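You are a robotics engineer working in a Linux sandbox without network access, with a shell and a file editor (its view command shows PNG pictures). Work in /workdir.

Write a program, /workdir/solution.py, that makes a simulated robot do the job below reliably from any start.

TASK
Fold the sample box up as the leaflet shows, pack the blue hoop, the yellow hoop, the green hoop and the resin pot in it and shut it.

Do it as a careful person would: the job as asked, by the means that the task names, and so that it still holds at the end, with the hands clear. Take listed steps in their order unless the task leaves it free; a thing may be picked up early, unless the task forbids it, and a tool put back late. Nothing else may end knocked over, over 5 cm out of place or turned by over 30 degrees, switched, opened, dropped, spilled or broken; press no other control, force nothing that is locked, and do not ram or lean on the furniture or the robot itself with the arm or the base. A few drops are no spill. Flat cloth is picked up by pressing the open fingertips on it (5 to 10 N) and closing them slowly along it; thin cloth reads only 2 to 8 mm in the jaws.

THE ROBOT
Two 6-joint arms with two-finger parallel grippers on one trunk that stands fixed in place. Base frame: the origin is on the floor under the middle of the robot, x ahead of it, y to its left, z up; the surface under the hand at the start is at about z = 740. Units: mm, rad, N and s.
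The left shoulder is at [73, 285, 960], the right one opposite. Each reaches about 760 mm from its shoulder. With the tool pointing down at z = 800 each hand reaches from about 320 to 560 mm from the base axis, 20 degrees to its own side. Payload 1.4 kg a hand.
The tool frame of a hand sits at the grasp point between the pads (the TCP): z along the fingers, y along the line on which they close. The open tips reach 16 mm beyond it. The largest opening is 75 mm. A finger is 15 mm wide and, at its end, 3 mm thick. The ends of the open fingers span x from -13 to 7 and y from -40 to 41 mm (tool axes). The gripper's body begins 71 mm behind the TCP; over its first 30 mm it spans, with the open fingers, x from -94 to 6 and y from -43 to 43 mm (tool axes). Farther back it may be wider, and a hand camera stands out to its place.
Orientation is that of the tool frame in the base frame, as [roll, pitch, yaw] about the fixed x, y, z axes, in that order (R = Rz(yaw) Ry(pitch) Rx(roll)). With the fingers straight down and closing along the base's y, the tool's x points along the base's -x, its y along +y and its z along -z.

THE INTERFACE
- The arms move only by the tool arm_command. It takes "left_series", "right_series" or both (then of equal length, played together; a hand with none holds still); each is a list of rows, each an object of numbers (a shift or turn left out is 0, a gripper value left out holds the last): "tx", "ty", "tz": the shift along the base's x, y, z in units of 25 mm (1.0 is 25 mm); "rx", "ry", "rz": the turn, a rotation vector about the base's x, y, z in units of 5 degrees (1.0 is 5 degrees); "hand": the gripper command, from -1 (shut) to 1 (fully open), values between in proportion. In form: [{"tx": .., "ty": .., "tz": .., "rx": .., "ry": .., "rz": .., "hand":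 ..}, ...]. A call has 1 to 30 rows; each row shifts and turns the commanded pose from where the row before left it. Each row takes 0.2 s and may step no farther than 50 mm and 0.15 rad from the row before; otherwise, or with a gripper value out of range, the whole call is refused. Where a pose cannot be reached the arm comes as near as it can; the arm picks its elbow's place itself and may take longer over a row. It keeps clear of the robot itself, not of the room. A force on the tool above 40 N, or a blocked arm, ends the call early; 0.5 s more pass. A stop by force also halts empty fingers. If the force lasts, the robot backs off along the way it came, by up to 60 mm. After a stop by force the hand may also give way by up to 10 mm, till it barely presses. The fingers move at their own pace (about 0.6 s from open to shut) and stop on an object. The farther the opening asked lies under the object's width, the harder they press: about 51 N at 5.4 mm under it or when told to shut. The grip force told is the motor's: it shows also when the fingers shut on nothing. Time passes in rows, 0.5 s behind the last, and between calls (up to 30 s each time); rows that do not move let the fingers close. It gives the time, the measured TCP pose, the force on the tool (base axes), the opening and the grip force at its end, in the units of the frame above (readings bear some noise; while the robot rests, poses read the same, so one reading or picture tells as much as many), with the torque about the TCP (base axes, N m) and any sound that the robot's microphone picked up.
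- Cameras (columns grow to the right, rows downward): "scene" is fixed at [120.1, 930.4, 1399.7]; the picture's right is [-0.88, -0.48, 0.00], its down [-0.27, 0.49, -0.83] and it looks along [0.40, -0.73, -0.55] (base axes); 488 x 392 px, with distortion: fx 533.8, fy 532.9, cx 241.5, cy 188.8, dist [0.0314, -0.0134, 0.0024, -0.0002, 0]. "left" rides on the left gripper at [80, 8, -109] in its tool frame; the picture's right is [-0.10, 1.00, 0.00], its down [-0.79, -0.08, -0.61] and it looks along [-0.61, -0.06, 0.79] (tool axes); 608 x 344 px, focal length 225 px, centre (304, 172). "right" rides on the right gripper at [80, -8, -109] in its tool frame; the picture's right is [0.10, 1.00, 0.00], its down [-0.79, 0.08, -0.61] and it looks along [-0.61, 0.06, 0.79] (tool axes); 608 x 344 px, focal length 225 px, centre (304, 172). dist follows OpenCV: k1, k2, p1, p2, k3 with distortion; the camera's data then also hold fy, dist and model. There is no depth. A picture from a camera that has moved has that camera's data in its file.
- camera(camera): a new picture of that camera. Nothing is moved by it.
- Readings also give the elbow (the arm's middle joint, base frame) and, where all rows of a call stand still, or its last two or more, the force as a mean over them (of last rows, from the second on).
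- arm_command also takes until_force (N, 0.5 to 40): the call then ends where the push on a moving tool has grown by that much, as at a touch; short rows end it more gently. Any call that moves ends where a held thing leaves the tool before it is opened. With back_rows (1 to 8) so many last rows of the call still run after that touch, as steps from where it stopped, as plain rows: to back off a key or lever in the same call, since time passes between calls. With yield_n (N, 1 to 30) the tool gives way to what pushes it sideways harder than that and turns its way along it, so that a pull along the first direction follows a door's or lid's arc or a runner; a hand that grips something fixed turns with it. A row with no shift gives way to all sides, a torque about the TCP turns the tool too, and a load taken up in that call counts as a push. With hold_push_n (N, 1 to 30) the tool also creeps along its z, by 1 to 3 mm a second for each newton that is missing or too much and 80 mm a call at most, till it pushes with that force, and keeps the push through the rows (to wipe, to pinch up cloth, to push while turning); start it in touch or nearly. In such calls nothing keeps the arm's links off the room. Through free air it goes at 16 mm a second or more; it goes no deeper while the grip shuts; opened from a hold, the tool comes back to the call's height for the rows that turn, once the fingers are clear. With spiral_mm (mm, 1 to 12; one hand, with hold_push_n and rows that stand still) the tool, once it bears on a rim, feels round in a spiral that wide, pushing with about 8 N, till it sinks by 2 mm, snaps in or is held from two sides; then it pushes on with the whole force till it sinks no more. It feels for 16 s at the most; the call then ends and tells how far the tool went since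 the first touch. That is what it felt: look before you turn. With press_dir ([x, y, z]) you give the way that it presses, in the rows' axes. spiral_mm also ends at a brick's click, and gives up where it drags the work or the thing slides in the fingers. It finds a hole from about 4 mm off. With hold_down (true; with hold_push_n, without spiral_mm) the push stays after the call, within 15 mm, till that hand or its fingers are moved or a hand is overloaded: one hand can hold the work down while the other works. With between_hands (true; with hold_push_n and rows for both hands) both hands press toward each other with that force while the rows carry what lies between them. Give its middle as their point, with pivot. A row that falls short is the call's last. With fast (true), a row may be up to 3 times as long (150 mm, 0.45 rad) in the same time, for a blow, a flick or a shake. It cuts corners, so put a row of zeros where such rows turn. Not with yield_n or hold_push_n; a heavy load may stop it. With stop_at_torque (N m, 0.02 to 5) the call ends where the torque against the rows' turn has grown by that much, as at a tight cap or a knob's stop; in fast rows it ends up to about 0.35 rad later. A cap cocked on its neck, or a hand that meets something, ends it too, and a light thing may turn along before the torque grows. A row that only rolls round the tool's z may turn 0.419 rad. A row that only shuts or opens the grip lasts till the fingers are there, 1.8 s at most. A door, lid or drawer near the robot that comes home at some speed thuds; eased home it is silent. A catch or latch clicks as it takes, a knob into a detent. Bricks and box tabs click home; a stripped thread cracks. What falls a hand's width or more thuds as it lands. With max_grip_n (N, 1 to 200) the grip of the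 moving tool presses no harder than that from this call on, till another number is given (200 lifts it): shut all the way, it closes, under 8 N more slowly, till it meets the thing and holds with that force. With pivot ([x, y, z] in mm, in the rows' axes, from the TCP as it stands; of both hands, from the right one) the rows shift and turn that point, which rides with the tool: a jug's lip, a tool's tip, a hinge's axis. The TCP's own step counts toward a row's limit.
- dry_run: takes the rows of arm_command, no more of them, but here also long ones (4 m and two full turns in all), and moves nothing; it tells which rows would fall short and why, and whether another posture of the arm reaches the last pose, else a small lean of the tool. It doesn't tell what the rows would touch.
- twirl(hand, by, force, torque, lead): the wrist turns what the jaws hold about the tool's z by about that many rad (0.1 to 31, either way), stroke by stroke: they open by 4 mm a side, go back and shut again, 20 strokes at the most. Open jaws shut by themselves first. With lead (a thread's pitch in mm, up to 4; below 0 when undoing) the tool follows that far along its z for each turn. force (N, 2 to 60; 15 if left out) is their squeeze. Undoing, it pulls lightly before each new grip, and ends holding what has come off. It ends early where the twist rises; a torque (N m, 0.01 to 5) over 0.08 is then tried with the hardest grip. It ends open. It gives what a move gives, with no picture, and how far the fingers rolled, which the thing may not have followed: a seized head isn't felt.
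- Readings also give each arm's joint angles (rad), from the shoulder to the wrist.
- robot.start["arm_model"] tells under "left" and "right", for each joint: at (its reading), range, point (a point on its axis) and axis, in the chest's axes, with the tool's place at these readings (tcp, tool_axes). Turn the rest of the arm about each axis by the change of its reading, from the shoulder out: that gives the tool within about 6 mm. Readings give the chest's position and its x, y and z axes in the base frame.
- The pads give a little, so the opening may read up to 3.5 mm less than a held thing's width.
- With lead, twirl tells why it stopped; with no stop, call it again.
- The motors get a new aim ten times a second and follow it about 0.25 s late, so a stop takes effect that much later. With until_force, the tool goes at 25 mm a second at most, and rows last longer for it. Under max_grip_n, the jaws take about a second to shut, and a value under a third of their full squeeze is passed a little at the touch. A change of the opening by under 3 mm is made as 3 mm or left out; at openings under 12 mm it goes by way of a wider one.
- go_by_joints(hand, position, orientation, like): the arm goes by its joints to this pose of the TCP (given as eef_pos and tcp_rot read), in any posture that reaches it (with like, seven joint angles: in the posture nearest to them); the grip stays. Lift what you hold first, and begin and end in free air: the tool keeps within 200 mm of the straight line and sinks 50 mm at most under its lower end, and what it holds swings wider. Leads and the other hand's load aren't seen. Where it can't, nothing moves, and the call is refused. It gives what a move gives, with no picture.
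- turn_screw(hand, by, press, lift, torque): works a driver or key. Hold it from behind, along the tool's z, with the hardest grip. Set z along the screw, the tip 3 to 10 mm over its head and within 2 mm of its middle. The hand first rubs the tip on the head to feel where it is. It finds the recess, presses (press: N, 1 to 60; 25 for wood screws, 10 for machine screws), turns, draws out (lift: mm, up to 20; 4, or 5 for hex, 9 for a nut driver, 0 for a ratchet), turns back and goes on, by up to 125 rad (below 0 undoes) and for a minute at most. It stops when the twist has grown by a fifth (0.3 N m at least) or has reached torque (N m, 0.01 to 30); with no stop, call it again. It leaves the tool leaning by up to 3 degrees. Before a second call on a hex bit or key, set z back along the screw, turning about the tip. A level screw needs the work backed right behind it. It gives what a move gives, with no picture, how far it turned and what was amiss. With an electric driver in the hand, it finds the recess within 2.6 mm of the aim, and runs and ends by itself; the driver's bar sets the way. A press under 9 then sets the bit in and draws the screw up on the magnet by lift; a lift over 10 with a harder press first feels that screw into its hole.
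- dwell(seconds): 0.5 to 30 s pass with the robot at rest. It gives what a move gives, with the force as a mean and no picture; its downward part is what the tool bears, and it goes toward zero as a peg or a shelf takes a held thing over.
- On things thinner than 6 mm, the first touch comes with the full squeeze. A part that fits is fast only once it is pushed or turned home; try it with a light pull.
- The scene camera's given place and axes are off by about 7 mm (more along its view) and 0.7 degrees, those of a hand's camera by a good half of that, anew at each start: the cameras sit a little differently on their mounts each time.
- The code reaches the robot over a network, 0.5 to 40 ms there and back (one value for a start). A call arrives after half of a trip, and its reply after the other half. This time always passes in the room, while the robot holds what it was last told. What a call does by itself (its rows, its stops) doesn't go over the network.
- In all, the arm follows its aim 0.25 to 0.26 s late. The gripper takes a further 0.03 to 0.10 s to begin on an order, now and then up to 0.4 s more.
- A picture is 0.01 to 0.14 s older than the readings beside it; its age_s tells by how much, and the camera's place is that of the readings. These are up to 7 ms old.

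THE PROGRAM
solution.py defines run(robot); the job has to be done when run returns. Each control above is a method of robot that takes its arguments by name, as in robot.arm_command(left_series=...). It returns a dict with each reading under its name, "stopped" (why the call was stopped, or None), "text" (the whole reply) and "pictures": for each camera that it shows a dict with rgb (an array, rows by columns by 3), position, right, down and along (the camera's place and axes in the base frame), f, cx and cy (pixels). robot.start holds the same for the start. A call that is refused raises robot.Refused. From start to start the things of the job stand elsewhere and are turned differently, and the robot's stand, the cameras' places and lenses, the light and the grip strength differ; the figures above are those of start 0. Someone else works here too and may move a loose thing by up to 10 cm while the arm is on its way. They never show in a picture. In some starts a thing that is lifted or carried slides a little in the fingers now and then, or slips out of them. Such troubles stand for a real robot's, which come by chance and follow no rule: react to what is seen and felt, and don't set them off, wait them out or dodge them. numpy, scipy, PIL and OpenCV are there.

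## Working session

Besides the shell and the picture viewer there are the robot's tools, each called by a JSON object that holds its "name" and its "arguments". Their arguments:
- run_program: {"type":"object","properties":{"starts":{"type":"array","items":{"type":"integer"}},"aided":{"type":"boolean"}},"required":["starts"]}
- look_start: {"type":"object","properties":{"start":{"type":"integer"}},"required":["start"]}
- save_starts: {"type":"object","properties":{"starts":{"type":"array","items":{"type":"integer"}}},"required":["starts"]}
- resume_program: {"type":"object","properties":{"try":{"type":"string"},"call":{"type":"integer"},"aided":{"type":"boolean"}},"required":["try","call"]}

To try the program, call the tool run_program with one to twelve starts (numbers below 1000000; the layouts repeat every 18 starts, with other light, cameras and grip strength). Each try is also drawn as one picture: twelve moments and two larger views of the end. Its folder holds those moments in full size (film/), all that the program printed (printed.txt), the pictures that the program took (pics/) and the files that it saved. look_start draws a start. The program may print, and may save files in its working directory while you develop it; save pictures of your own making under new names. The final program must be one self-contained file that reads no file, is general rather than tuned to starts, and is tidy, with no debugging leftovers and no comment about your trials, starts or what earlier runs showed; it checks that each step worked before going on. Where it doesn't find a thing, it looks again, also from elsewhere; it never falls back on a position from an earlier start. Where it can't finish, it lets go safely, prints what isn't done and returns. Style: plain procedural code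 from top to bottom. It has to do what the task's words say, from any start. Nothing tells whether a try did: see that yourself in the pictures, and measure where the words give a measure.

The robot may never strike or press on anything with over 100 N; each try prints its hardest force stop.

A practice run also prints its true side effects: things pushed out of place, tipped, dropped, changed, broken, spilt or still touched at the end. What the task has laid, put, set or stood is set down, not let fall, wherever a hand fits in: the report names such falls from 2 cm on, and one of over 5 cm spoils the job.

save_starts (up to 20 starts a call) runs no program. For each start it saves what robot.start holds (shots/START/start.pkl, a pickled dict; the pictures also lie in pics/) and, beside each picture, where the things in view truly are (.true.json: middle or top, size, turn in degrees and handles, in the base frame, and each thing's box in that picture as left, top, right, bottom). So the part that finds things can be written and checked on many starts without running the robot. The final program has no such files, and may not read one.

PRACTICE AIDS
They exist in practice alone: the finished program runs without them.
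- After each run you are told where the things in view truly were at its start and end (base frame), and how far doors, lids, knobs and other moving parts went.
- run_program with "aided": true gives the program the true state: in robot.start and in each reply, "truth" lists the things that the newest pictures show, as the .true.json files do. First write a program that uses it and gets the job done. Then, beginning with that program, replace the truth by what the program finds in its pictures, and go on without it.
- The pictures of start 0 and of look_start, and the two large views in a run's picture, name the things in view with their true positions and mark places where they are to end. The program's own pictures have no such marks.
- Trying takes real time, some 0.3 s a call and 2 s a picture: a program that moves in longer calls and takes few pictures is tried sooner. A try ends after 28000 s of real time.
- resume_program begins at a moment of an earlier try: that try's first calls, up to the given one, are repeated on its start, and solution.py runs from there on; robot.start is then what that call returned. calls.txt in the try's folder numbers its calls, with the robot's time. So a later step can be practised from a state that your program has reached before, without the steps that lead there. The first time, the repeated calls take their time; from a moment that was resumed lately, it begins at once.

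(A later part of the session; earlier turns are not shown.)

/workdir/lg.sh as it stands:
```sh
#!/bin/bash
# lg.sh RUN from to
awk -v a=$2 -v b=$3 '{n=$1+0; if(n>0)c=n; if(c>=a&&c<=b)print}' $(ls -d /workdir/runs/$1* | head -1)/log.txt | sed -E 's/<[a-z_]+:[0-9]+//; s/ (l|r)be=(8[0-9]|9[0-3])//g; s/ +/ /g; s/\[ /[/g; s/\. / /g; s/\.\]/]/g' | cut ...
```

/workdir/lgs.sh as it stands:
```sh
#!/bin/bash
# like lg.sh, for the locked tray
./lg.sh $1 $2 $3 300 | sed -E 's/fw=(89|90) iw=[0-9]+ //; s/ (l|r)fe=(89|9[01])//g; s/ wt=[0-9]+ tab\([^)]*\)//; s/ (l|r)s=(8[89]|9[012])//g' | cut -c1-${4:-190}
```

View /workdir/runs/095_start3/film.png

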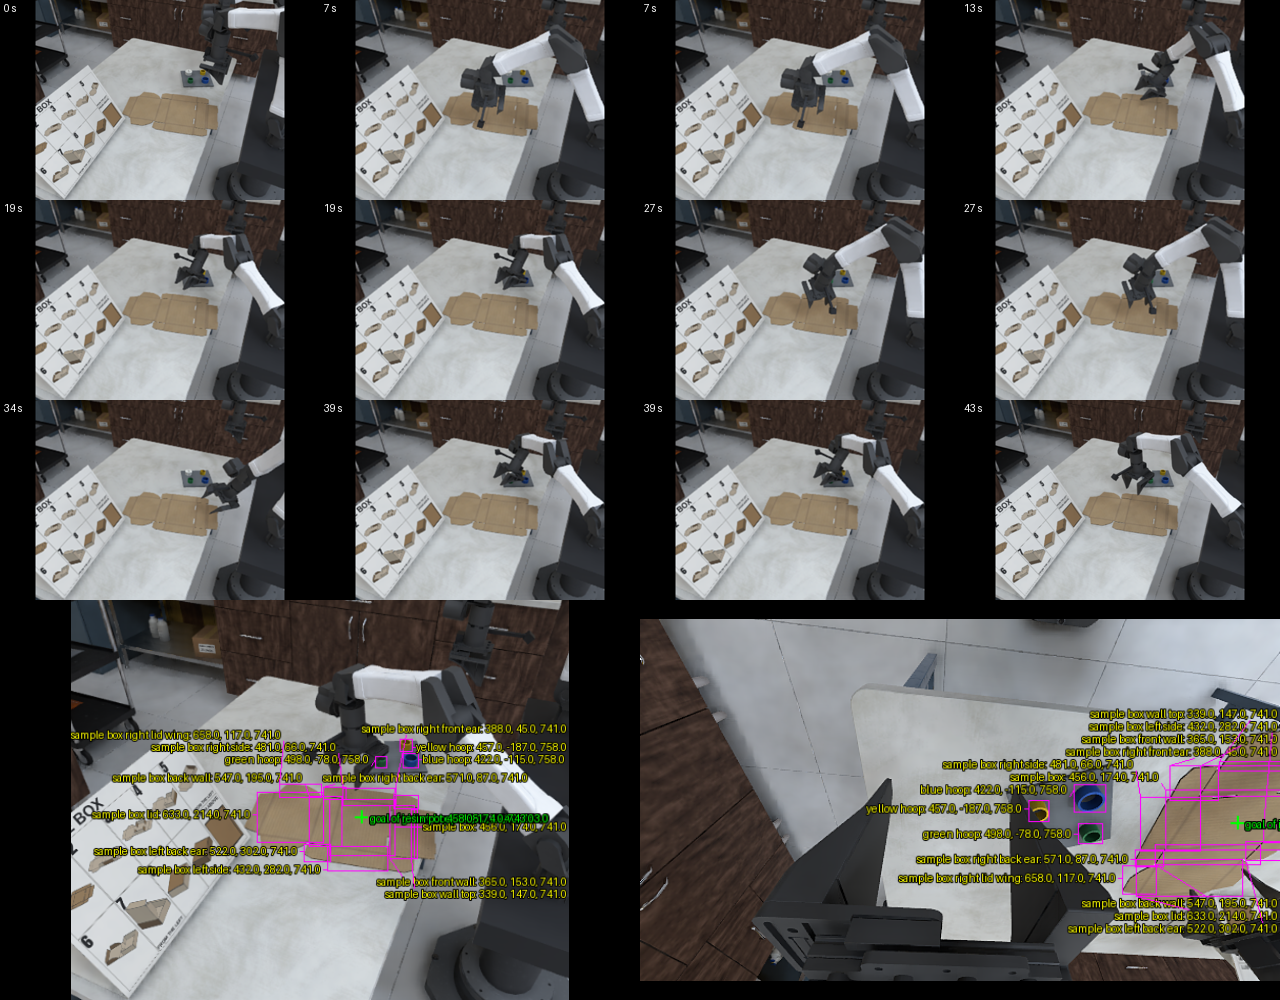

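```bash
cd /workdir && ./lgs.sh 095_start16 359 425 200
```

```text
359 LOOK r observe:888 True 210 1.00 [415.3 15.1 90 ] err [0.6 3.6 1 ] wt=90/81 iw=90/98/84
SAVED bring_lid_within_reach call 359 14:45 689s [415.3 15.1 90 ] 
SAVED square_back_ears call 359 14:45 689s [415.3 15.1 90 ] 
CHOOSE fold:1018 8 left (-1, 35, 0)
360 694s travel:339 R 22 [-345.1 115.1 190 ] e [-0.2 -1.1 0.8] F [-0 -1 0] o74.6 g0 | 
361 697s travel:339 L 15 [191.7 48.9 150 ] e [0.5 -2.5 0.5] F [0 1 1] o74.6 g0 | 
362 LOOK l observe:888 True 206 1.00 [413.5 11.6 88.3] err [-1.2 0.2 -0.6] wt=90/81 iw=90/98/84
363 699s travel:339 L 5 [223.3 105 48.8] e [-2.9 5.1 1.2] F [-1 -2 -0] o56.7 g0 | 
364 700s touch:363 L 4 [191.7 103 11.8] e [1.6 -0.5 -1.6] F [-0 -0 1] o56.7 g0 | 
365 702s touch:364 L 5 [191.7 103 -2.2] e [1 -1 5.9] F [1 -0 2] o56.7 g0 | 
366 703s compass_pass:988 L 4 [191.7 103 3.7] e [2.9 0.3 -2.3] F [3 3 24] o56.4 g0 | 
367 704s compass_pass:990 L 1 [191.7 99.5 3.9] e [3.1 2 -2 ] F [1 4 20] o52.8 g11 | lw=1 
368 705s grip:208 L 1 [191.7 99.5 3.9] e [3.1 1.9 -2 ] F [2 3 20] o52.8 g11 | lw=1 
369 707s compass_pass:998 L 7 [191.7 100.8 7.1] e [3 2.4 -3 ] F [2 1 24] o52.5 g9 | lw=10 
370 709s compass_pass:998 L 5 [191.7 98 14.7] e [2.5 -1.2 -3.2] F [1 -1 20] o48.9 g7 | lw=32 
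371 710s compass_pass:998 L 5 [191.7 92.2 20.1] e [2.6 0 -4.4] F [0 -0 16] o44.5 g0 | lw=51 
372 712s compass_pass:1002 L 8 [191.7 96.1 12.4] e [2.4 1.6 -1.2] F [1 -1 9] o44.2 g0 | lw=22 
373 714s compass_pass:1005 L 8 [220.4 87.6 52.7] e [0.7 -2.3 -0.4] F [0 -0 -1] o54.1 g0 | lw=22 
374 715s rise:345 L 1 [220.4 87.6 75 ] e [0.6 -1.6 -0.8] F [-1 1 -1] o54.1 g0 | lw=22 
375 716s travel:339 L 3 [191.7 48.9 150 ] e [-1.4 1.4 -0.6] F [-1 -1 0] o74.9 g0 | lw=22 
376 LOOK l observe:888 True 205 0.97 [414.6 13.2 88.8] err [-0.1 0.8 -0.1] wt=90/81 iw=90/98 lw=21/22/84
377 718s travel:339 L 6 [223.3 92.1 48.4] e [-1.9 1.1 2.3] F [-0 -1 -1] o74.9 g0 | lw=22 
378 720s touch:363 L 4 [191.7 90 11.4] e [3.1 -0.4 -1.9] F [0 -1 1] o74.9 g0 | lw=22 
379 721s touch:364 L 5 [191.7 90 -2.6] e [1 -0.9 6 ] F [1 1 3] o74.9 g0 | lw=22 
380 722s compass_pass:988 L 4 [191.7 90 3.4] e [2.1 0.9 -2.4] F [4 4 23] o74.6 g0 | lw=22 
381 724s compass_pass:990 L 1 [191.7 87 3.6] e [2.1 3.8 -2.3] F [1 8 24] o69.9 g17 | lw=22 
382 725s grip:208 L 1 [191.7 87 3.6] e [1.8 3.9 -2.1] F [3 4 23] o69.7 g11 | lw=22 
383 727s compass_pass:998 L 6 [191.7 86.6 6.4] e [2.4 5.9 -3.3] F [3 2 25] o68.4 g10 | lw=31 
384 729s compass_pass:998 L 5 [191.7 81.6 14.5] e [1.9 2.2 -3.1] F [3 -1 23] o60.8 g4 | lw=59 
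385 730s compass_pass:998 L 4 [191.7 73.7 18.7] e [2.3 3.7 -3.8] F [1 0 16] o49.4 g0 | lw=81 
386 732s compass_pass:1002 L 8 [191.7 83.6 11 ] e [1.4 8.9 -0.4] F [1 1 14] o64.0 g0 | lw=33 
387 734s compass_pass:1005 L 8 [220.4 80.4 52 ] e [0.2 -2.3 -0 ] F [0 1 -1] o72.5 g0 | lw=33 
388 735s rise:345 L 1 [220.4 80.4 75 ] e [0.3 -1.2 -1 ] F [-0 1 -0] o72.5 g0 | lw=33 
389 736s travel:339 L 3 [191.7 48.9 150 ] e [-0.6 -0.7 -0.4] F [1 -0 -0] o72.5 g0 | lw=33 
390 LOOK l observe:888 True 207 0.98 [411.4 13 88.6] err [-1.3 1.5 -0.3] wt=90/81 iw=90/98 lw=34/33/84
391 738s travel:339 L 5 [223.3 87.7 48.4] e [-2.7 3.9 2 ] F [-1 -1 0] o72.5 g0 | lw=33 
392 739s touch:363 L 4 [191.7 85.6 11.4] e [2.7 0.9 -1.7] F [-0 0 1] o72.5 g0 | lw=33 
393 741s touch:364 L 5 [191.7 85.6 -2.6] e [2.8 -0.6 7 ] F [2 -1 4] o72.3 g0 | lw=33 
394 742s compass_pass:988 L 4 [191.7 85.6 4.4] e [5.2 2 -3.1] F [3 -3 25] o74.6 g0 | lw=33 
395 743s compass_pass:990 L 1 [191.7 82.5 4.5] e [4.9 4.2 -2.3] F [3 2 21] o70.2 g6 | lw=33 
396 744s grip:208 L 1 [191.7 82.5 4.5] e [4.7 4 -2.2] F [4 4 22] o68.1 g8 | lw=35 
397 746s compass_pass:998 L 8 [191.7 78.4 10.7] e [5 4.4 -3.6] F [2 0 23] o59.5 g0 | lw=60 
398 748s compass_pass:998 L 7 [191.7 67.6 19.7] e [5.2 2.3 -5.2] F [1 0 16] o46.8 g0 | lw=95 
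399 750s compass_pass:998 L 7 [191.7 58.8 16.4] e [5.3 5.5 -5.1] F [1 3 13] o29.4 g0 | lw=120 
400 752s compass_pass:998 L 6 [191.7 51.6 10.7] e [5.9 9.1 -5 ] F [0 5 11] o11.4 g1 | lw=153 
401 755s compass_pass:1002 L 15 [191.7 67.6 19.7] e [5.1 6.7 -2.6] F [0 0 8] o48.1 g0 | lw=82 
402 758s compass_pass:1005 L 8 [220.4 49.4 56.6] e [0.2 -2.3 0.1] F [-1 1 1] o56.7 g0 | lw=79 
403 760s travel:339 L 6 [191.7 48.9 150 ] e [-0.3 0.8 -0.8] F [0 -2 1] o74.6 g0 | lw=79 
404 LOOK l observe:888 True 205 0.99 [412.7 12.2 88 ] err [-0.9 1.7 0 ] wt=90/81 iw=90/98 lw=80/79/84
405 761s travel:339 L 4 [223.3 65.7 51.9] e [0.1 -0.6 -0.1] F [1 0 0] o65.5 g0 | lw=79 
406 763s touch:363 L 4 [191.7 68.1 14.9] e [0.9 0.6 0.6] F [0 0 1] o65.5 g0 | lw=79 
407 764s touch:364 L 5 [191.7 68.1 0.9] e [-1.2 -1 6.4] F [1 0 0] o65.5 g0 | lw=79 
408 765s compass_pass:988 L 4 [191.7 68.1 7.3] e [0.2 1.2 -2.6] F [3 1 19] o65.5 g0 | lw=79 
409 768s compass_pass:998 L 8 [191.7 61.6 17.8] e [0.8 -0.2 -3.9] F [1 -0 21] o59.5 g0 | lw=93 
410 770s compass_pass:998 L 7 [191.7 54.9 19.6] e [1.1 0 -4.4] F [1 -4 18] o48.9 g0 | lw=111 
411 772s compass_pass:998 L 7 [191.7 46.3 13.6] e [1.2 3.5 -3.9] F [-0 -3 15] o27.6 g0 | lw=142 
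412 774s compass_pass:998 L 7 [191.7 42.7 6.9] e [1.1 8.6 -2.5] F [1 -2 21] o16.1 g0 | lw=172 
413 778s compass_pass:1002 L 18 [191.7 56 22.8] e [1.3 4.9 -2.7] F [-0 3 7] o55.1 g0 | lw=94 
414 780s compass_pass:1005 L 8 [220.4 34.6 57.9] e [0.7 -16.7 -11.5] F [0 2 0] o63.4 g0 | lw=93 
415 782s make_up:290 | lw=93 
416 782s travel:339 L 7 [191.7 48.9 150 ] e [26.9 -13.7 -82.6] F [1 -2 0] o74.6 g0 | lw=93 left hand out of reach, approached as far as the arm can: row 1 (row 1: joint 4 at its end (1 is at the shoul
ERR 416 File "solution.py", line 339, in travel go(hand, way, step=45, turn=8, settle=True, **options) File "solution.py", line 295, in go drive({hand: way}, **options) File "solution.py", line 276, i
417 783s grip:208 L 1 [218.7 35.1 67.4] e [-0 0.3 0 ] F [1 -2 -2] o74.6 g0 | lw=93 
418 784s draw_back:382 L 2 [224.1 30.8 83.6] e [-0.9 -11.8 -7.1] F [-0 -0 -0] o74.6 g0 | lw=93 
419 785s rise:345 L 2 [224.1 30.8 110 ] e [-0.3 -13 -32.5] F [1 -1 -2] o74.6 g0 | lw=93 left hand out of reach, approached as far as the arm can: row 1 (row 1: joint 4 at its end (1 is at the shoulder
420 788s travel:339 L 15 [313.7 123.8 190 ] e [2.3 -1.3 3.1] F [0 -1 1] o74.6 g0 | lw=93 
421 792s travel:339 L 17 [52.8 -5.7 235.6] e [0.1 2 -0.3] F [0 3 -1] o74.6 g0 | lw=93 
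422 LOOK l observe:888 True 221 1.00 [414.7 9.7 88.2] err [1 -0.7 0.3] wt=90/81 iw=90/98 lw=126/93/84
CHOOSE fold:1018 0 left (1, 15, 0)
423 799s travel:339 L 28 [191.1 -49 150 ] e [1 -0.4 -0 ] F [-1 -2 -0] o74.6 g0 | lw=93 
424 LOOK l observe:888 True 188 0.76 [415.4 13.8 87.8] err [1.7 3.3 -0.1] wt=90/81 iw=90/98 lw=126/93/84
425 800s travel:339 L 5 [205.4 -105.3 55.6] e [-1 1 0.9] F [-0 3 -1] o56.4 g0 | lw=93 
```

```bash
cd /workdir && cat src/p5*.py src/p6*.py src/p7*.py src/p9*.py
```

```text
# ---------------------------------------------------------------- the front wall

def across(flip, slant, tilt):
    """Tool axes that close along u, with the fingers slanted toward v and then tilted toward u."""
    return spin(-V * tilt) @ spin(U * slant) @ axes_of(U * flip)


def inner_wall_point(front, total, reach):
    """A point of the inner wall, which stands at the total angle while the front wall is at its own."""
    return (vec(-69.1, 0, CARD / 2) + 47.9 * ray(-U, front) + 6.8 * ray(-U, min(total - 8, front + 75))
            + reach * ray(-U, total))


def roll_way(start, end):
    """The way in which one finger lifts the inner wall and the front wall, and both close over them.

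    The hand is so slanted that its body lies on the wall's crest when the fingertips are near the floor.
    """
    def edge(front, total, clear=0):
        point = inner_wall_point(front, total, 50.5) + V * 50 * end
        return point + depth * axes[:, 2] - U * (overhang(axes, U) + .2 * depth + 1 + clear)

    axes = across(end, 22 * end, 24)
    depth = min(19, (56.5 * sin(start) - overhang(axes, -UP) - 2) / -axes[2, 2])
    way = [(edge(0, start, 10) - axes[:, 2] * 15, axes, ZERO, 0), (edge(0, start, 10), axes, ZERO, 0)]
    way += [(edge(np.interp(total, (start, 68, 80), (0, 10, 19)), total), axes, U * 2, 0)
            for total in np.linspace(start, 80, 8)]
    for front, total, tilt, opening in (
            (34, 95, 24, 20), (49, 110, 24, 40), (64, 125, 22, 55), (78, 140, 20, 55), (87, 153, 20, 55),
            (89, 168, 20, 55), (90, 185, 15, 48), (90, 198, 10, 41), (90, 214, 3, 36), (90, 230, -4, 31),
            (90, 245, -10, 26)):
        axes, normal = across(end, 22 * end, tilt), ray(-U, total + 90)
        finger = inner_wall_point(front, total, 33) + V * 57 * end
        finger -= normal * (CARD / 2 + overhang(axes, normal) - abs(axes[:, 1] @ normal))
        way.append((finger - end * axes[:, 1] * (opening / 2 + 1), axes, normal * np.interp(total, (140, 185), (1.5, 7)),
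                    opening))
    for tilt, depth, opening in ((-7, 25, 19), (-3, 26, 14), (1, 27, 10)):
        tip = vec(-70.5, 57 * end, 49) + spin(-V * tilt) @ vec(opening / 2, 0, -depth)
        way.append((tip, across(end, 22 * end, tilt), -UP * (opening - 10) / 3, opening))
    return way


def plan_roll(hand):
    start = min(45, sum(state['angles'][name] for name in FRONT))
    cost, _, _, way = choose([hand], [(1, -1)], lambda end: roll_way(start, end), lambda end: 0, opening=50)
    return cost, way[::2], way


def bear_down(hand, force):
    """Lowers the hand in small steps until it bears on the box with this force or the tabs click."""
    for _ in range(16):
        missing = force - state['reply'][hand + '_wrist_force'][2]
        if missing < 1 or state['locked']:
            return
        tip, axes = aim_of(hand)
        go(hand, [(tip - UP * np.clip(missing / 5, 1, 4), axes)])


def seat_tabs(hand):
    """With the rolled wall between the fingers, holds its tabs over their slots and presses the crest down."""
    tip, axes = aim_of(hand)
    for opening, force in ((10, 28), (10, 30), (9, 30), (11, 30)):
        grip(hand, opening)
        bear_down(hand, force)
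        grip(hand, 13)
        bear_down(hand, force + 3)
        go(hand, [(tip, axes)], step=5)
        if state['locked']:
            return


def roll_front_wall():
    """Raises the front wall, rolls it over the ears and locks its tabs in the floor."""
    swept = [inner_wall_point(90, total, 52) + V * v for total in range(120, 211, 15) for v in range(-84, 85, 12)]
    place = max(440, state['first x'] - 55), -20
    for _ in range(3):
        slide_box(70, place)
        fold('wall top', 75, 22)
        slide_box(70, place)
        hand, way = hold_box(plan_roll, [vec(u, v, CARD) for u in (20, 40) for v in (-45, -22, 0, 22, 45)], swept)
        expect(dict(zip(FRONT, (44, 40, 55))))
        go(hand, way[:1], settle=True, opening=0)
        go(hand, way[1:2], settle=True)
        for part in (way[2:10], way[10:15], way[15:21], way[21:]):
            go(hand, part, step=5, max_grip_n=15)
        seat_tabs(hand)
        grip(hand, 30 if state['locked'] else 70)
        rise(hand, 110)
        release_and_look(hand, -U * 30)
        if state['angles']['front wall'] > 80:
            return note_lock()
    raise RuntimeError('the front wall does not lock')


# ---------------------------------------------------------------- packing

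THINGS = {'blue hoop': 40, 'yellow hoop': 32, 'green hoop': 32, 'resin pot': 40}
COLOURS = {'blue hoop': ((205, .3, .15), (240, 1, 9)), 'yellow hoop': ((39, .42, .15), (65, 1, 9)),
           'green hoop': ((110, .24, .15), (175, 1, 9))}
SPOTS = [vec(-11, 48, 0), vec(-11, -48, 0), vec(36, 36, 0), vec(36, -36, 0)]


def top_view(view, centre, reach):
    """The picture laid on the level plane through a point, at a pixel for a millimetre, with rows along u."""
    steps = np.arange(-reach, reach + 1.)
    points = centre + np.stack(np.meshgrid(steps, steps, [0], indexing='ij'), -1)[:, :, 0]
    pixels = project(view, to_box(*view['pose']), points).astype(np.float32)
    return cv2.remap(view['rgb'].astype(np.float32), pixels, None, cv2.INTER_LINEAR)


def find_hoop(view, name, around, reach):
    """The middle of the largest patch of a hoop's colour and size, or None."""
    mask = cv2.inRange(cv2.cvtColor(top_view(view, around + UP * 17, reach), cv2.COLOR_RGB2HSV), *COLOURS[name])
    mask = cv2.morphologyEx(mask, cv2.MORPH_CLOSE, np.ones((7, 7)))
    contours = cv2.findContours(mask, cv2.RETR_EXTERNAL, cv2.CHAIN_APPROX_SIMPLE)[0]
    patches = [cv2.moments(cv2.convexHull(contour)) for contour in contours]
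    patches = [patch for patch in patches if .35 < patch['m00'] / THINGS[name] ** 2 < 2]
    if not patches:
        return None
    patch = max(patches, key=lambda patch: patch['m00'])
    return around + vec(patch['m01'] / patch['m00'] - reach, patch['m10'] / patch['m00'] - reach, 0)


def find_pot(view, around, reach):
    """The middle of the evenly white disc that best shows a rim all round and a label, or None."""
    white = cv2.GaussianBlur(top_view(view, around + UP * 29, reach).min(2), (0, 0), .6)
    inner, outer = (vec(*[np.roll(white, (round(radius * cos(way)), round(radius * sin(way))), (0, 1))
                          for way in range(0, 360, 15)])[:, 24:-24, 24:-24] for radius in (16, 23))
    label = cv2.blur(cv2.morphologyEx(white, cv2.MORPH_BLACKHAT, np.ones((11, 11))), (19, 19))[24:-24, 24:-24]
    rim = np.sort(np.minimum(inner - outer, .3), 0)[2:8].mean(0)
    score = (rim + np.minimum(2 * label, .08)) * (inner.min(0) > np.maximum(.45, .6 * inner.max(0)))
    state['support'] = 0, score.max()
    if score.max() < .09:
        return None
    peak = np.unravel_index(cv2.GaussianBlur(score, (0, 0), 1.5).argmax(), score.shape)
    return around + vec(peak[0] + 24 - reach, peak[1] + 24 - reach, 0)


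def spot_things(around, reach):
    """Takes a picture with the right hand and notes where the things near a point are; gives their names."""
    view = take('right')
    places = {name: find_hoop(view, name, around, reach) for name in COLOURS}
    places['resin pot'] = find_pot(view, around, reach)
    places = {name: place for name, place in places.items() if place is not None}
    state['things'].update(places)
    return list(places)


def search_thing(name):
    """Looks for a thing where it was last seen, then over the board, the box and the table round them."""
    board = to_box(vec(*state['board'][:2], TABLE), DOWN)[0]
    for around, distance in ((state['things'].get(name, board), 300), (board, 380), (ZERO, 300), (board / 2, 380),
                             (board + V * 130, 380), (board - V * 130, 380), (board - U * 130, 380)):
        view_from_above('right', around, distance)
        if name in spot_things(around, distance // 2):
            return
    raise RuntimeError(f'the {name} was not found')


def is_packed(name):
    """Whether a thing lies in the box, clear of where the lid's wings and flap come down."""
    place, radius = state['things'].get(name, -U * 200), THINGS[name] / 2
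    return -42 < place[0] - radius and place[0] + radius < 66 and abs(place[1]) + radius < 77


def grasp_pose(place, heading, slant):
    """The pose with the fingertips on the table on both sides of a round thing."""
    axes = spin(UP * heading) @ spin(V * slant) @ DOWN
    return (place + axes @ vec(2, 0, 9)) * (1, 1, 0) + UP * overhang(axes, -UP), axes


def plan_packing(name):
    """The poses in which a thing is best taken and set down on a free spot, upright and clear of all else."""
    def trial(heading, final_heading, slant):
        poses = grasp_pose(state['things'][name], heading, slant), grasp_pose(spot, final_heading, slant)
        return [(tip + UP * height, axes) for tip, axes in poses for height in (6, 66)]

    others = {other: place for other, place in state['things'].items() if other != name}
    spot = max(SPOTS, key=lambda spot: min([40] + [np.linalg.norm(spot - place) for place in others.values()]))
    spheres = [(*to_base(place + UP * 12, DOWN)[0], THINGS[other] / 2) for other, place in others.items()]
    spheres += [(*to_base(point, DOWN)[0], 0) for point in rim_points()[::2] if point[2] > 25]
    spheres += list(room_taken('left', [aim_of('left')], 75))
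    cost, _, (heading, final_heading, slant), _ = choose(
        ['right'], [range(0, 360, 20), range(0, 360, 15), range(-40, 41, 10)], trial,
        lambda heading, final_heading, slant: abs(slant) * .5, avoid=obstacles(*spheres), opening=THINGS[name] + 18)
    if cost > 500:
        raise RuntimeError(f'the {name} is out of reach')
    return (heading, slant), spot, grasp_pose(spot, final_heading, slant)


def pick_up(name, stance):
    """Takes a thing, if a last look from above shows it still there; gives the opening with which it is held."""
    planned = state['things'][name]
    hover('right', *grasp_pose(planned, *stance), 75, 66)
    if name not in spot_things(planned, 60) or np.linalg.norm(state['things'][name] - planned) > 12:
        return 0
    tip, axes = grasp_pose(state['things'][name], *stance)
    go('right', [(tip + UP * 36, axes)], step=15, settle=True, opening=THINGS[name] + 22)
    go('right', [(tip - UP * 6, axes)], step=4, until_force=3)
    tip, axes = where('right')[0], aim_of('right')[1]
    go('right', [(tip + UP * 3, axes)])
    width = grip('right', 0, 9) if tip[2] < 17 else 0
    if width < 14:
        grip('right', THINGS[name] + 22)
    go('right', [(vec(tip[0], tip[1], 66), axes)], step=12)
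    return width


def set_down(tip, axes):
    """Carries what the right hand holds into the box and lets go of it on the floor, unless it slips out before."""
    travel('right', tip + UP * 64, axes)
    if opening_of('right') > 14:
        touch('right', tip + UP * 7, axes)
        grip('right', opening_of('right') + 14)
        let_go('right', 80)


def pack():
    """Packs the things one by one, and looks after each whether it lies in the box."""
    view_from_above('right', U * 20, 300)
    observe('right')
    for _ in range(14):
        loose = [name for name in THINGS if not is_packed(name)]
        if not loose:
            return
        search_thing(loose[0])
        if is_packed(loose[0]):
            continue
        stance, spot, final = plan_packing(loose[0])
        if pick_up(loose[0], stance) > 14:
            set_down(*final)
            view_from_above('right', ZERO, 260)
            observe('right')
            seen = spot_things(ZERO, 110)
            state['things'] = {name: place for name, place in state['things'].items()
                               if name in seen or not is_packed(name)}
    raise RuntimeError('not all things are in the box')


# ---------------------------------------------------------------- shutting

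def lid_point(angle, reach, inward=0):
    """A point of the lid, which has come up by the angle together with the back wall."""
    wall = np.interp(angle, (0, 65, 104), (0, 50, 90))
    return vec(69, 0, CARD / 2) + 48.4 * ray(U, wall) + reach * ray(U, angle) + inward * ray(U, angle + 90)


def lifting_way(flip, slant, top):
    """The way in which the lid is lifted by its pinched flap."""
    flap = state['angles']['lid flap']
    return [(lid_point(angle, 128) + 18 * ray(U, angle + flap), across(flip, slant, angle + flap - 90))
            for angle in np.linspace(0, top, 6)]


def lid_push(flip, slant, v, angle, clear=0):
    """The waypoint in which the shut fingers push the lid over: at first by its edge, then by its face."""
    axes, inward = across(flip, slant, np.interp(angle, (20, 110, 180), (-32, -26, -20))), ray(U, angle + 90)
    if angle < 75:
        edge = lid_point(angle, 128, -CARD / 2) + V * v
        return edge + 20 * axes[:, 2] + U * (overhang(axes, -U) + 5 + clear), axes
    reach = np.interp(angle, (95, 150), (104, 75))
    return lid_point(angle, reach, -CARD / 2 - overhang(axes, inward) - clear) + V * v, axes


def flap_push(flip, slant, v, angle, flap, clear=0):
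    """The waypoint with the lower of two open fingers on the flap's face and the upper one over the lid."""
    axes, inward = across(flip, slant, 45), ray(U, angle + flap + 90)
    finger = lid_point(angle, 128) + 23 * ray(U, angle + flap) - inward * (CARD / 2 + clear) + V * v
    return finger + axes[:, 1] * flip * 15, axes, ray(U, angle - 180) * max(0, flap - 54) * .045


def lid_angle():
    return state['angles']['back wall'] + state['angles']['lid']


def plan_shutting():
    """The stances of the right hand at the flap and of the left one behind the lid."""
    def front_way(*stance):
        return [flap_push(*stance, *step) for step in ((150, 54, 10), (156, 112), (169, 106))]

    _, _, front, way = choose(['right'], [(1, -1), range(-30, 31, 10), (-25, 0, 25)], front_way,
                              lambda flip, slant, v: abs(slant) * .3 + abs(v) * .2, opening=29)
    _, _, behind, _ = choose(['left'], [(1, -1), range(-30, 31, 10), (-30, 0, 30)],
                             lambda *stance: [lid_push(*stance, angle) for angle in (12, 47, 80, 120, 152, 180)],
                             lambda flip, slant, v: abs(slant) * .3 + abs(v) * .1,
                             avoid=obstacles(room_taken('right', way, 29)))
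    return front, behind


def get_behind_lid(behind, angle):
    tip, axes = lid_push(*behind, angle, 25)
    travel('left', vec(tip[0] + 20, tip[1], max(130, tip[2] + 40)), axes, 0)
    go('left', [(tip, axes)], settle=True)


def lift_lid():
    """With the floor held down, lifts the flat lid by its flap and bends it up from behind."""
    behind = plan_shutting()[1]
    swing = [lid_push(*behind, angle) for angle in (12, 30, 47, 65, 80, 95, 110)]
    way = choose(['left'], [(1, -1), range(-20, 21, 10), (60, 70, 80)], lifting_way,
                 lambda flip, slant, top: abs(slant) * .3 + 80 - top, opening=30)[3]
    things = [(*to_base(place + UP * 10, DOWN)[0], THINGS[name] / 2 - 15) for name, place in state['things'].items()]
    hold = holding_pose('right', [vec(u, v, CARD) for u in (-25, -10, 5) for v in (-8, 8)],
                        np.vstack([room_taken('left', way + swing, 30), *things]),
                        [lid_point(110, 128) + ray(U, 166) * 39 + V * v for v in range(-75, 76, 15)])[1]
    tip, axes = way[0]
    hover('left', tip - axes[:, 2] * 50, axes, 30, 90)
    press('right', *hold, 14, 90)
    observe('left')
    expect({'back wall': 44, 'lid': 6})
    go('left', [(tip - axes[:, 2] * 45, axes), (tip, axes)], step=15, settle=True)
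    grip('left', 0, 10)
    go('left', way[1:] + way[4:1:-1], step=15)
    tip, axes = aim_of('left')
    go('left', [(tip, axes, ZERO, 30), (tip, axes), (tip - axes[:, 2] * 50, axes)], max_grip_n=200)
    get_behind_lid(behind, 12)
    go('left', swing + swing[-2:2:-1] + [lid_push(*behind, 47, 45)], step=12)
    let_go('right', 90)


def tuck_flap(front, behind):
    """Bends the flap in behind the front wall, with the left hand as a stop at the back wall, and lowers the lid."""
    tip, slanted, _ = flap_push(*front, 150, 54, 10)
    go('right', [(where('right')[0] + UP * 5, slanted), (vec(-105, tip[1], 75), slanted),
                 (tip - U * 40, slanted, ZERO, 29)], step=10, max_grip_n=200)
    on_lid, axes = lid_push(*behind, 152)
    go('left', [(on_lid, axes)], step=8)
    go('right', [(tip, slanted)], step=10, settle=True)
    go('right', [flap_push(*front, *step) for step in ((152, 59), (156, 62))], step=6)
    stop = vec(68.4 + overhang(axes, -U), on_lid[1], 42)
    go('left', [(on_lid + UP * 8, axes), (vec(92, stop[1], 75), axes), (stop + U * 14, axes)])
    go('left', [(stop, axes)], step=4)
    for steps in ([(156, flap) for flap in (70, 80, 90, 100, 112)], ((160, 110), (163, 109), (166, 108), (169, 106))):
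        way = [flap_push(*front, *step) for step in steps]
        drive({'left': [(stop, axes, -point[2]) for point in way], 'right': way}, step=12)
    drive({'left': [(stop + U * 14, axes)], 'right': [way[-1][:2]]}, step=4)
    go('left', [(vec(92, stop[1], 85), axes), lid_push(*behind, 168, 20)])
    go('left', [lid_push(*behind, 168)], step=6)
    go('right', [(way[-1][0] - slanted[:, 2] * back, slanted) for back in (15, 70)], step=10)
    go('left', [lid_push(*behind, angle) for angle in (174, 181)], step=4, until_force=12)


def close_lid():
    """With the front wall held down, swings the lid over the box; then tucks its flap in."""
    front, behind = plan_shutting()
    hover('right', vec(-56, front[2], 0), across(*front[:2], 45), 0, 90)
    get_behind_lid(behind, 47)
    press('right', vec(-56, front[2], 49), across(*front[:2], 45), 14, 90)
    expect({'back wall': 90, 'lid': 90})
    go('left', [lid_push(*behind, angle) for angle in (47, 65, 80, 95, 110, 125, 135, 145)], step=12)
    tuck_flap(front, behind)
    go('left', [lid_push(*behind, angle, 12) for angle in (178, 150, 120, 95, 65)], step=15)
    travel('left', *viewpoint(['left'], UP * 30, 330, unit(-U - UP))[1:], 75)
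    if not look('left'):
        expect({'back wall': 50, 'lid': 45})


def shut_lid():
    for _ in range(6):
        if state['doubtful'] or 30 < lid_angle() < 174:
            view_from_above('right', -U * 30, 380)
            observe('right')
        if lid_angle() >= 174:
            return
        if lid_angle() < 30:
            lift_lid()
        else:
            close_lid()
    raise RuntimeError('the lid does not stay shut')


# ---------------------------------------------------------------- the job

STEPS = {find_blank: 'finding the blank', find_board: 'finding the things', raise_sides: 'raising the sides',
         bring_front_within_reach: 'bringing the front within reach', set_sides_upright: 'setting the sides upright',
         fold_ears: 'folding the ears in', roll_front_wall: 'locking the front wall',
         bring_lid_within_reach: 'bringing the lid within reach', square_back_ears: 'squaring the back ears',
         raise_wings_and_flap: "raising the lid's wings and flap", pack: 'packing', shut_lid: 'shutting the lid'}


def begin(robot):
    state.update(robot=robot, reply=robot.start, locked={}, white={}, angles=dict(FLAT), doubtful=[], things={},
                 errors={hand: np.zeros(15) for hand in HANDS})
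    set_box(400, 100, 0)
    for hand in HANDS:
        restart(hand)


def attempt(step, tries=3):
    """Does a step; where it goes wrong, lets go, looks anew and tries again. Gives what is amiss, or None."""
    for number in range(tries):
        try:
            if number:
                withdraw()
            if number and step not in (find_blank, withdraw):
                view_from_above('left', U * 30, 380)
                observe('left')
            return step()
        except (RuntimeError, state['robot'].Refused) as error:
            problem = str(error)
    return problem


def run(robot):
    begin(robot)
    left_to_do = list(STEPS.values())
    for step in STEPS:
        problem = attempt(step)
        if problem:
            print(f'Not done: {", ".join(left_to_do)}; {problem}.')
            break
        left_to_do.pop(0)
    attempt(withdraw)
```

```bash
cd /workdir && ./lgs.sh 095_start6 395 560 175 | grep -v "touch:\|grip:\|rise:"
```

```text
396 740s press:1138 R 5 [20 -22 2.7] e [-3 3.2 -6.5] F [-0 0 20] o0.0 g42 | iw=3 lfe=88 ls=83 rfe=82 rs=82 wt=21 
397 742s roll_front_wall:1386 L 3 [-185.5 -51.5 20.5] e [-1 -0 -0.9] F [-0 -0 2] o0.0 g46 r [-1 -0 19] | iw=3 lfe=88 ls=83 rfe=82 rs=82 wt=21 
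398 742s roll_front_wall:1387 L 1 [-179.8 -57.1 7.8] e [-0.9 2.1 -2 ] F [-0 0 1] o0.0 g46 r [1 1 20] | iw=3 lfe=88 ls=83 rfe=82 rs=82 wt=21 
399 747s roll_front_wall:1389 L 19 [-125.4 -57.1 57.1] e [-2.3 1.3 -2.3] F [-3 0 -0] o0.0 g46 r [-1 0 20] | fw=16 iw=13 lfe=88 ls=83 rfe=82 rs=82 wt=54 
400 750s roll_front_wall:1389 L 15 [-64.9 -57 61.2] e [0.2 0.2 -0.1] F [-3 1 3] o55.0 g0 r [0 1 19] | fw=91 iw=11 lfe=99 ls=83 rfe=99 rs=81 wt=52 
401 753s roll_front_wall:1389 L 13 [-59.5 -57 24.9] e [-8.6 -3.2 0 ] F [2 -1 3] o25.8 g2 r [-0 0 19] | 
402 755s roll_front_wall:1389 L 4 [-65 -57 22.1] e [-2.4 -1.9 1.7] F [0 -0 1] o9.2 g22 r [-1 1 20] | 
404 757s bear_down:1360 L 1 [-65 -57 18.1] e [-2.6 -3.1 3 ] F [-2 0 5] o10.0 g3 r [-1 -1 3] | 
405 757s bear_down:1360 L 1 [-65 -57 14.1] e [-3 -4.2 4.1] F [-0 1 5] o9.9 g3 r [-0 -1 1] | 
406 758s bear_down:1360 L 1 [-65 -57 10.1] e [-3.5 -4.3 6.7] F [-2 0 15] o10.0 g3 r [-2 -1 2] | 
407 759s bear_down:1360 L 1 [-65 -57 7.5] e [-4 -4.5 7.3] F [-1 1 18] o10.2 g4 r [-1 -1 4] | 
408 760s bear_down:1360 L 1 [-65 -57 5.4] e [-3 -4.6 10.8] F [-1 -0 8] o10.0 g4 r [0 -0 1] | heard: click, click stopped in row 1 (left hand): the held thing left the tool; th
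409 761s renew_push:303 R 5 [17 -13.4 2.7] e [-2.5 -0.4 -6.4] F [-0 -1 21] o0.0 g41 | 
411 763s seat_tabs:1371 L 2 [-65 -57 22.1] e [-1.6 0.3 -2.9] F [-1 1 -1] o13.0 g0 r [0 -1 21] | 
414 768s let_go:371 R 10 [13.7 -13.7 75 ] e [-2.3 0.3 -0.2] F [0 0 0] o0.0 g41 | 
416 772s travel:339 R 14 [-12.7 -447.2 190 ] e [-0.8 -1 -2.6] F [2 0 1] o0.0 g41 | 
417 774s travel:339 L 4 [-32.4 25.2 145.6] e [1.1 0.8 -3.9] F [-2 -1 -0] o74.5 g0 | 
418 LOOK l observe:888 True 206 1.00 [451 91.4 -18 ] err [-1.2 -0.2 -0.2] wt=90/80 iw=90/99/83
SAVED roll_front_wall call 418 14:47 774s [451 91.4 -18 ] wt=80
CHOOSE carry:1083 31 left (-1, 0, 1, 0)
419 777s travel:339 L 15 [0 -86.5 75 ] e [-3.5 0.4 0.2] F [1 -1 0] o39.6 g0 | 
420 779s carry:1087 L 4 [0 -86.5 29 ] e [-0.2 1.4 1 ] F [-1 0 -0] o39.6 g0 | 
422 788s carry:1089 L 29 [-2.2 8.3 29 ] e [2.5 1.5 0.6] F [-1 -0 0] o2.5 g19 | bw=-1 
424 791s carry:1091 L 3 [-2.2 8.3 79 ] e [2 1.6 -0.7] F [0 1 -1] o35.5 g0 | 
425 792s travel:339 L 5 [53.7 -6.1 185.7] e [-2 2.6 0 ] F [-0 -0 -0] o74.5 g0 | 
426 LOOK l observe:888 True 155 1.00 [365.8 101.5 89.2] err [-2.4 1 0.1] wt=90/80 iw=90/99/83
CHOOSE carry:1083 0 right (1, 0, 1, 0)
427 796s travel:339 L 15 [227.6 68.9 190 ] e [-1.2 1.9 -0.7] F [-1 -1 -0] o74.5 g0 | 
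428 800s travel:339 R 15 [0 86.5 75 ] e [-3.6 -0.5 3.4] F [-2 2 -0] o40.0 g0 | 
429 801s carry:1087 R 4 [0 86.5 29 ] e [2 -3.9 -1.7] F [0 0 1] o40.0 g0 | 
431 805s carry:1089 R 2 [-32.6 86.9 29 ] e [0.3 -3.2 -1.2] F [2 -2 -0] o2.5 g19 | bw=1 
433 808s carry:1091 R 3 [-32.6 86.9 79 ] e [-0.9 -4.3 -1.5] F [-0 -1 -0] o35.5 g0 | 
434 810s travel:339 R 12 [36.6 23.5 185.7] e [-0.3 2.4 -2.1] F [0 -0 -0] o74.5 g0 | 
435 LOOK r observe:888 True 195 1.00 [371.3 68.8 90.9] err [2 2.4 0.7] wt=90/80 iw=90/99/83
SAVED bring_lid_within_reach call 435 14:48 810s [371.3 68.8 90.9] 
SAVED square_back_ears call 435 14:48 810s [371.3 68.8 90.9] 
CHOOSE fold:1018 0 left (1, 15, 0)
436 816s travel:339 R 25 [-397.7 77.3 190 ] e [1.9 -2.2 0.2] F [-0 -0 -0] o74.5 g0 | 
437 820s travel:339 L 17 [198.9 49 150 ] e [1.3 -2 -0.3] F [1 1 0] o74.5 g0 | 
438 LOOK l observe:888 True 111 1.00 [368.4 69.2 89.8] err [-0.9 2.7 -0.4] wt=90/80 iw=90/99/83
439 822s travel:339 L 5 [184.6 105.3 55.6] e [3.3 2.3 -0.2] F [-1 -0 -0] o56.5 g0 | 
442 826s compass_pass:988 L 4 [198.9 102.9 2.6] e [-0.3 1.7 -1.5] F [0 -2 22] o56.2 g0 | 
443 827s compass_pass:990 L 1 [198.9 99.4 2.7] e [-0.4 4.9 -1.6] F [0 2 18] o49.4 g7 | 
445 830s compass_pass:998 L 7 [198.9 99.2 5.8] e [-1 7.1 -1.7] F [0 -1 18] o46.9 g12 | lw=8 
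446 832s compass_pass:998 L 5 [198.9 95.8 12.6] e [-1.5 3.1 -2.5] F [1 0 12] o41.7 g0 | lw=6 
447 833s compass_pass:998 L 5 [198.9 90.1 17.1] e [-1.9 3 -3.8] F [1 2 13] o37.9 g0 | lw=6 
448 836s compass_pass:1002 L 8 [198.9 93.3 10.3] e [-1.7 4.6 -1.2] F [-0 -0 8] o38.4 g0 | lw=6 
449 838s compass_pass:1005 L 8 [185.9 82.7 57.6] e [-4.4 -4.5 0 ] F [-0 0 -1] o47.4 g0 | lw=6 
450 839s travel:339 L 3 [198.9 49 150 ] e [1.9 0.1 -1.3] F [0 -0 0] o75.0 g0 | lw=6 
451 LOOK l observe:888 True 111 1.00 [365.1 70.4 89.9] err [-3.2 4 -0.3] wt=90/80 iw=90/99 lw=7/6/83
452 841s travel:339 L 6 [184.6 105.1 55.6] e [1.7 4.7 2.3] F [-0 -1 -0] o55.9 g0 | lw=6 
455 845s compass_pass:988 L 4 [198.9 102.7 2.3] e [0.5 2.5 -1.6] F [-0 -2 23] o55.6 g0 | lw=6 
456 846s compass_pass:990 L 1 [198.9 99.2 2.5] e [-0.7 3.4 -1.7] F [1 4 24] o47.4 g0 | lw=7 
458 848s compass_pass:998 L 7 [198.9 97.1 5.4] e [-0.7 6.2 -1.3] F [1 1 21] o45.0 g12 | lw=15 
459 850s compass_pass:998 L 5 [198.9 94.8 12 ] e [-1.5 5.2 -1.8] F [1 1 13] o40.6 g4 | lw=34 
460 852s compass_pass:998 L 5 [198.9 89.6 16.4] e [-1.5 3 -3.2] F [1 4 9] o35.9 g0 | lw=14 
461 854s compass_pass:1002 L 9 [198.9 92.9 8.7] e [-1.8 4.4 -0.8] F [1 0 8] o36.3 g0 | lw=14 
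462 856s compass_pass:1005 L 8 [185.9 85.1 56.5] e [-3.5 -3.9 -0.5] F [-0 1 -1] o45.6 g0 | lw=14 
463 858s travel:339 L 3 [198.9 49 150 ] e [2.4 -2.4 -3.3] F [-0 0 0] o74.5 g0 | lw=14 
464 LOOK l observe:888 True 110 1.00 [366.4 69.3 89 ] err [-3.9 3.9 -0.2] wt=90/80 iw=90/99 lw=14/14/83
465 859s travel:339 L 5 [184.6 93.8 55.2] e [0.8 5.8 4.1] F [-0 -1 -1] o74.5 g0 | lw=14 
468 864s compass_pass:988 L 4 [198.9 91.4 2.8] e [0.1 2.6 -1.5] F [0 -2 22] o74.2 g0 | lw=14 
469 865s compass_pass:990 L 1 [198.9 88.3 2.9] e [0 5.6 -1.9] F [0 0 20] o62.2 g9 | lw=14 
471 867s compass_pass:998 L 6 [198.9 84.4 5.7] e [-0.6 11.2 -2 ] F [2 1 21] o59.4 g11 | lw=23 
472 869s compass_pass:998 L 5 [198.9 79.1 13.7] e [-0.6 10.1 -2 ] F [3 1 12] o52.2 g2 | lw=49 
473 870s compass_pass:998 L 5 [198.9 70.3 17.9] e [-3.1 5.3 -4.2] F [1 4 9] o39.4 g0 | lw=20 
474 873s compass_pass:1002 L 8 [198.9 78.1 11.7] e [-3.5 7.2 -1.2] F [-1 -1 8] o51.8 g0 | lw=20 
475 875s compass_pass:1005 L 8 [185.9 69.2 59.3] e [-2.6 -1.5 0 ] F [1 0 -1] o58.6 g0 | lw=20 
476 876s travel:339 L 3 [198.9 49 150 ] e [2.4 0.8 2.2] F [-1 -0 -0] o74.7 g0 | lw=20 
477 LOOK l observe:888 True 107 0.97 [378.8 63.9 86.8] err [-3.5 2.4 -0.3] wt=90/80 iw=90/99 lw=30/20/83
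478 878s travel:339 L 5 [184.6 89.7 55.2] e [0.8 5.4 -0.3] F [-1 -1 0] o74.7 g0 | lw=20 
481 882s compass_pass:988 L 4 [198.9 87.3 2.7] e [-0.5 0.7 -1 ] F [0 -2 18] o74.2 g0 | lw=20 
482 884s compass_pass:990 L 1 [198.9 84.2 2.9] e [-0.6 5.7 -2 ] F [1 1 13] o63.3 g7 | lw=20 
484 886s compass_pass:998 L 5 [198.9 80.7 4.9] e [-1.3 10.1 -2.1] F [0 2 18] o60.6 g9 | lw=28 
485 888s compass_pass:998 L 4 [198.9 77.3 9.4] e [-2.3 11.9 -1.5] F [1 1 15] o54.8 g6 | lw=43 
486 889s compass_pass:998 L 4 [198.9 71.8 14.2] e [-1.2 12.5 -2 ] F [1 3 9] o48.0 g0 | lw=62 
487 892s compass_pass:1002 L 7 [198.9 77.8 7.7] e [-1.4 12.5 -1.1] F [1 1 11] o57.1 g0 | lw=29 
488 894s compass_pass:1005 L 8 [185.9 76.6 56.2] e [-2.1 -3.8 0.2] F [0 -0 -0] o64.6 g0 | lw=29 
489 895s travel:339 L 4 [198.9 49 150 ] e [-0.4 -4.2 -0.8] F [-1 -0 -0] o74.7 g0 | lw=29 
490 LOOK l observe:888 True 111 1.00 [382.4 62.2 85.6] err [-3.9 3.7 -0.6] wt=90/80 iw=90/99 lw=33/29/83
491 897s travel:339 L 6 [184.6 88.3 55.2] e [1.6 6.2 0.7] F [-0 -1 -1] o74.7 g0 | lw=29 
494 901s compass_pass:988 L 4 [198.9 85.9 2.5] e [-1 2.7 -2 ] F [1 -3 23] o74.4 g0 | lw=29 
495 902s compass_pass:990 L 1 [198.9 82.8 2.6] e [-1 5 -2.1] F [-1 3 20] o63.6 g6 | lw=29 
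497 905s compass_pass:998 L 8 [198.9 76.1 8.2] e [-1.7 9.6 -2.1] F [1 0 18] o54.1 g4 | lw=52 
498 907s compass_pass:998 L 7 [198.9 67.8 17.2] e [-2.1 6.9 -2.6] F [1 5 10] o46.9 g0 | lw=75 
499 909s compass_pass:998 L 7 [198.9 60 14.8] e [-3.4 7.4 -0.4] F [1 5 12] o32.9 g9 | lw=60 
500 911s compass_pass:998 L 6 [198.9 52.8 9.1] e [-3.1 14.3 7.3] F [1 3 16] o28.1 g17 | lw=64 
501 914s compass_pass:1002 L 15 [198.9 67.8 17.2] e [-4.8 0.3 -2.4] F [0 -1 7] o45.4 g0 | lw=37 
502 916s compass_pass:1005 L 8 [185.9 46.1 60.5] e [-4 -2.3 -1.5] F [-0 -0 -0] o55.0 g0 | lw=37 
503 918s travel:339 L 6 [198.9 49 150 ] e [2 0.2 0.3] F [-1 -1 1] o75.0 g0 | lw=37 
504 LOOK l observe:888 True 110 1.00 [404.4 55.7 81.3] err [1 3.2 0.1] wt=90/80 iw=90/99 lw=37/37/83
505 920s travel:339 L 6 [184.6 87 55.2] e [1.1 3.6 0.3] F [-0 -0 1] o75.0 g0 | lw=37 
508 924s compass_pass:988 L 4 [198.9 84.6 3 ] e [-0.7 2.2 -2.8] F [1 -3 20] o74.7 g0 | lw=37 
509 925s compass_pass:990 L 1 [198.9 81.4 3.2] e [-0.8 6 -3 ] F [0 2 18] o65.8 g3 | lw=37 
511 929s compass_pass:998 L 8 [198.9 70.8 7.9] e [-2.1 8.6 -3.5] F [1 1 20] o44.5 g0 | lw=79 
512 931s compass_pass:998 L 7 [198.9 66.5 17.2] e [-1.7 5.8 -4 ] F [0 2 12] o44.1 g0 | lw=95 
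513 933s compass_pass:998 L 7 [198.9 59.6 16.1] e [-2 6.6 -5 ] F [1 4 11] o30.9 g0 | lw=116 
514 935s compass_pass:998 L 7 [198.9 51.4 9.7] e [-1.8 6.1 -4.6] F [1 6 10] o10.9 g1 | lw=146 
515 939s compass_pass:1002 L 16 [198.9 66.5 17.2] e [-1.9 1.3 -3.1] F [1 -1 9] o45.1 g0 | lw=80 
516 941s compass_pass:1005 L 8 [185.9 45.7 61 ] e [-4.2 -3.8 -1.5] F [1 2 1] o54.1 g0 | lw=76 
517 943s travel:339 L 6 [198.9 49 150 ] e [1.5 2.5 0.1] F [-0 -0 1] o75.0 g0 | lw=76 
518 LOOK l observe:888 True 98 0.92 [406.1 53.9 79.1] err [-4.3 3.3 -0.1] wt=90/80 iw=90/99 lw=80/76/83
519 944s travel:339 L 4 [184.6 65.2 58.7] e [2.4 1.7 1.8] F [0 0 1] o65.0 g0 | lw=76 
522 948s compass_pass:988 L 4 [198.9 68 4.4] e [-0.2 1.9 -2.4] F [0 2 23] o64.8 g0 | lw=76 
523 951s compass_pass:998 L 8 [198.9 61.9 15.3] e [-1.8 -0.7 -3.1] F [-0 -3 22] o58.0 g0 | lw=90 
524 953s compass_pass:998 L 7 [198.9 55 16.7] e [-2.5 0.1 -3.5] F [2 -3 20] o47.2 g0 | lw=108 
525 954s compass_pass:998 L 7 [198.9 46.4 10 ] e [-2.5 3.9 -2 ] F [0 -3 19] o28.2 g0 | lw=138 
526 957s compass_pass:998 L 6 [198.9 43.2 4.1] e [-3.4 9.4 -1.9] F [1 -2 22] o17.8 g11 | lw=168 
527 961s compass_pass:1002 L 18 [198.9 57.2 21.1] e [-1.7 1.6 -2.4] F [2 12 22] o55.4 g0 | lw=91 
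528 963s compass_pass:1005 L 8 [185.9 30.7 61.6] e [-3.6 -63.5 -35.6] F [0 3 0] o65.2 g0 | lw=91 
529 964s make_up:290 | lw=91 
530 966s travel:339 L 9 [198.9 49 150 ] e [-16.4 -76.3 -124.8] F [1 -3 -0] o75.0 g0 | lw=91 left hand out of reach, approached as far as the arm can: row 1 (row 1: joint 4 at 
ERR 530 File "solution.py", line 339, in travel go(hand, way, step=45, turn=8, settle=True, **options) File "solution.py", line 295, in go drive({hand: way}, **options) File "
532 968s draw_back:382 L 5 [175.2 -38.9 83.4] e [-3.4 -86.9 -31.2] F [0 -2 -1] o75.0 g0 | lw=91 
533 969s make_up:290 | lw=91 
534 970s make_up:290 | lw=91 
536 972s draw_back:382 L 3 [168.2 -130.6 84.8] e [-0.5 -16.4 -8.7] F [1 -1 0] o75.0 g0 | lw=91 
537 973s make_up:290 | lw=91 
539 975s travel:339 L 16 [250.9 156.5 190 ] e [-79.8 -285.5 -78.8] F [0 -2 -1] o75.0 g0 | lw=91 left hand out of reach, approached as far as the arm can: row 1 (row 1: joint 4
540 979s travel:339 L 16 [250.9 156.5 190 ] e [-2.2 11.6 1.9] F [0 -1 1] o75.0 g0 | lw=91 
541 983s travel:339 L 16 [53.8 5.5 235.6] e [0.9 5.4 2.1] F [-1 2 -1] o75.0 g0 | lw=91 
542 LOOK l observe:888 True 227 1.00 [416.4 49.2 78 ] err [-1.9 0.6 -0.2] wt=90/80 iw=90/99 lw=91/91/83
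CHOOSE carry:1083 0 right (1, 0, 1, 0)
543 987s travel:339 L 16 [250.3 172.5 190 ] e [1.2 -0.7 -1.3] F [0 -2 1] o75.0 g0 | lw=91 
544 990s travel:339 R 14 [0 86.5 75 ] e [-0 4.8 0.8] F [-3 1 -1] o39.4 g0 | lw=91 
545 992s carry:1087 R 4 [0 86.5 29 ] e [1.9 1.7 0.1] F [1 1 0] o39.4 g0 | lw=91 
547 997s carry:1089 R 6 [-96.4 120.5 29 ] e [-0.1 -0.2 -0.7] F [2 -1 0] o2.5 g19 | lw=91 
549 999s carry:1091 R 3 [-96.4 120.5 79 ] e [-0.5 -0.3 -0.6] F [-1 1 0] o35.5 g0 | lw=91 
550 1001s travel:339 R 9 [39.4 22.9 185.6] e [-1.5 -0.9 0.2] F [-2 1 0] o74.5 g0 | lw=91 
551 LOOK r observe:888 True 175 0.99 [369.6 -24.4 90.4] err [3 1.2 1.2] wt=90/80 iw=90/99/83
CHOOSE fold:1018 0 left (1, 15, 0)
552 1006s travel:339 R 22 [-305.1 71.7 190 ] e [0.8 -2.5 -0.1] F [0 -2 1] o74.5 g0 | lw=91 
553 1010s travel:339 L 15 [191.1 -49 150 ] e [-0 1.7 -0 ] F [0 1 0] o75.0 g0 | lw=91 
554 LOOK l observe:888 True 211 0.94 [366 -25.4 89.3] err [-0.6 0.1 0.1] wt=90/80 iw=90/99/83
555 1011s travel:339 L 4 [205.4 -105.3 55.6] e [0.1 2.2 1.3] F [-0 3 -0] o55.9 g0 | lw=91 
558 1015s compass_pass:988 L 4 [191.1 -102.9 2.2] e [-1.3 -0 -2.7] F [2 -1 18] o55.9 g0 | lw=91 
559 1016s compass_pass:990 L 1 [191.1 -99.4 2.3] e [-1.2 1.7 -2.2] F [0 -4 16] o42.6 g10 | lw=91 
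```

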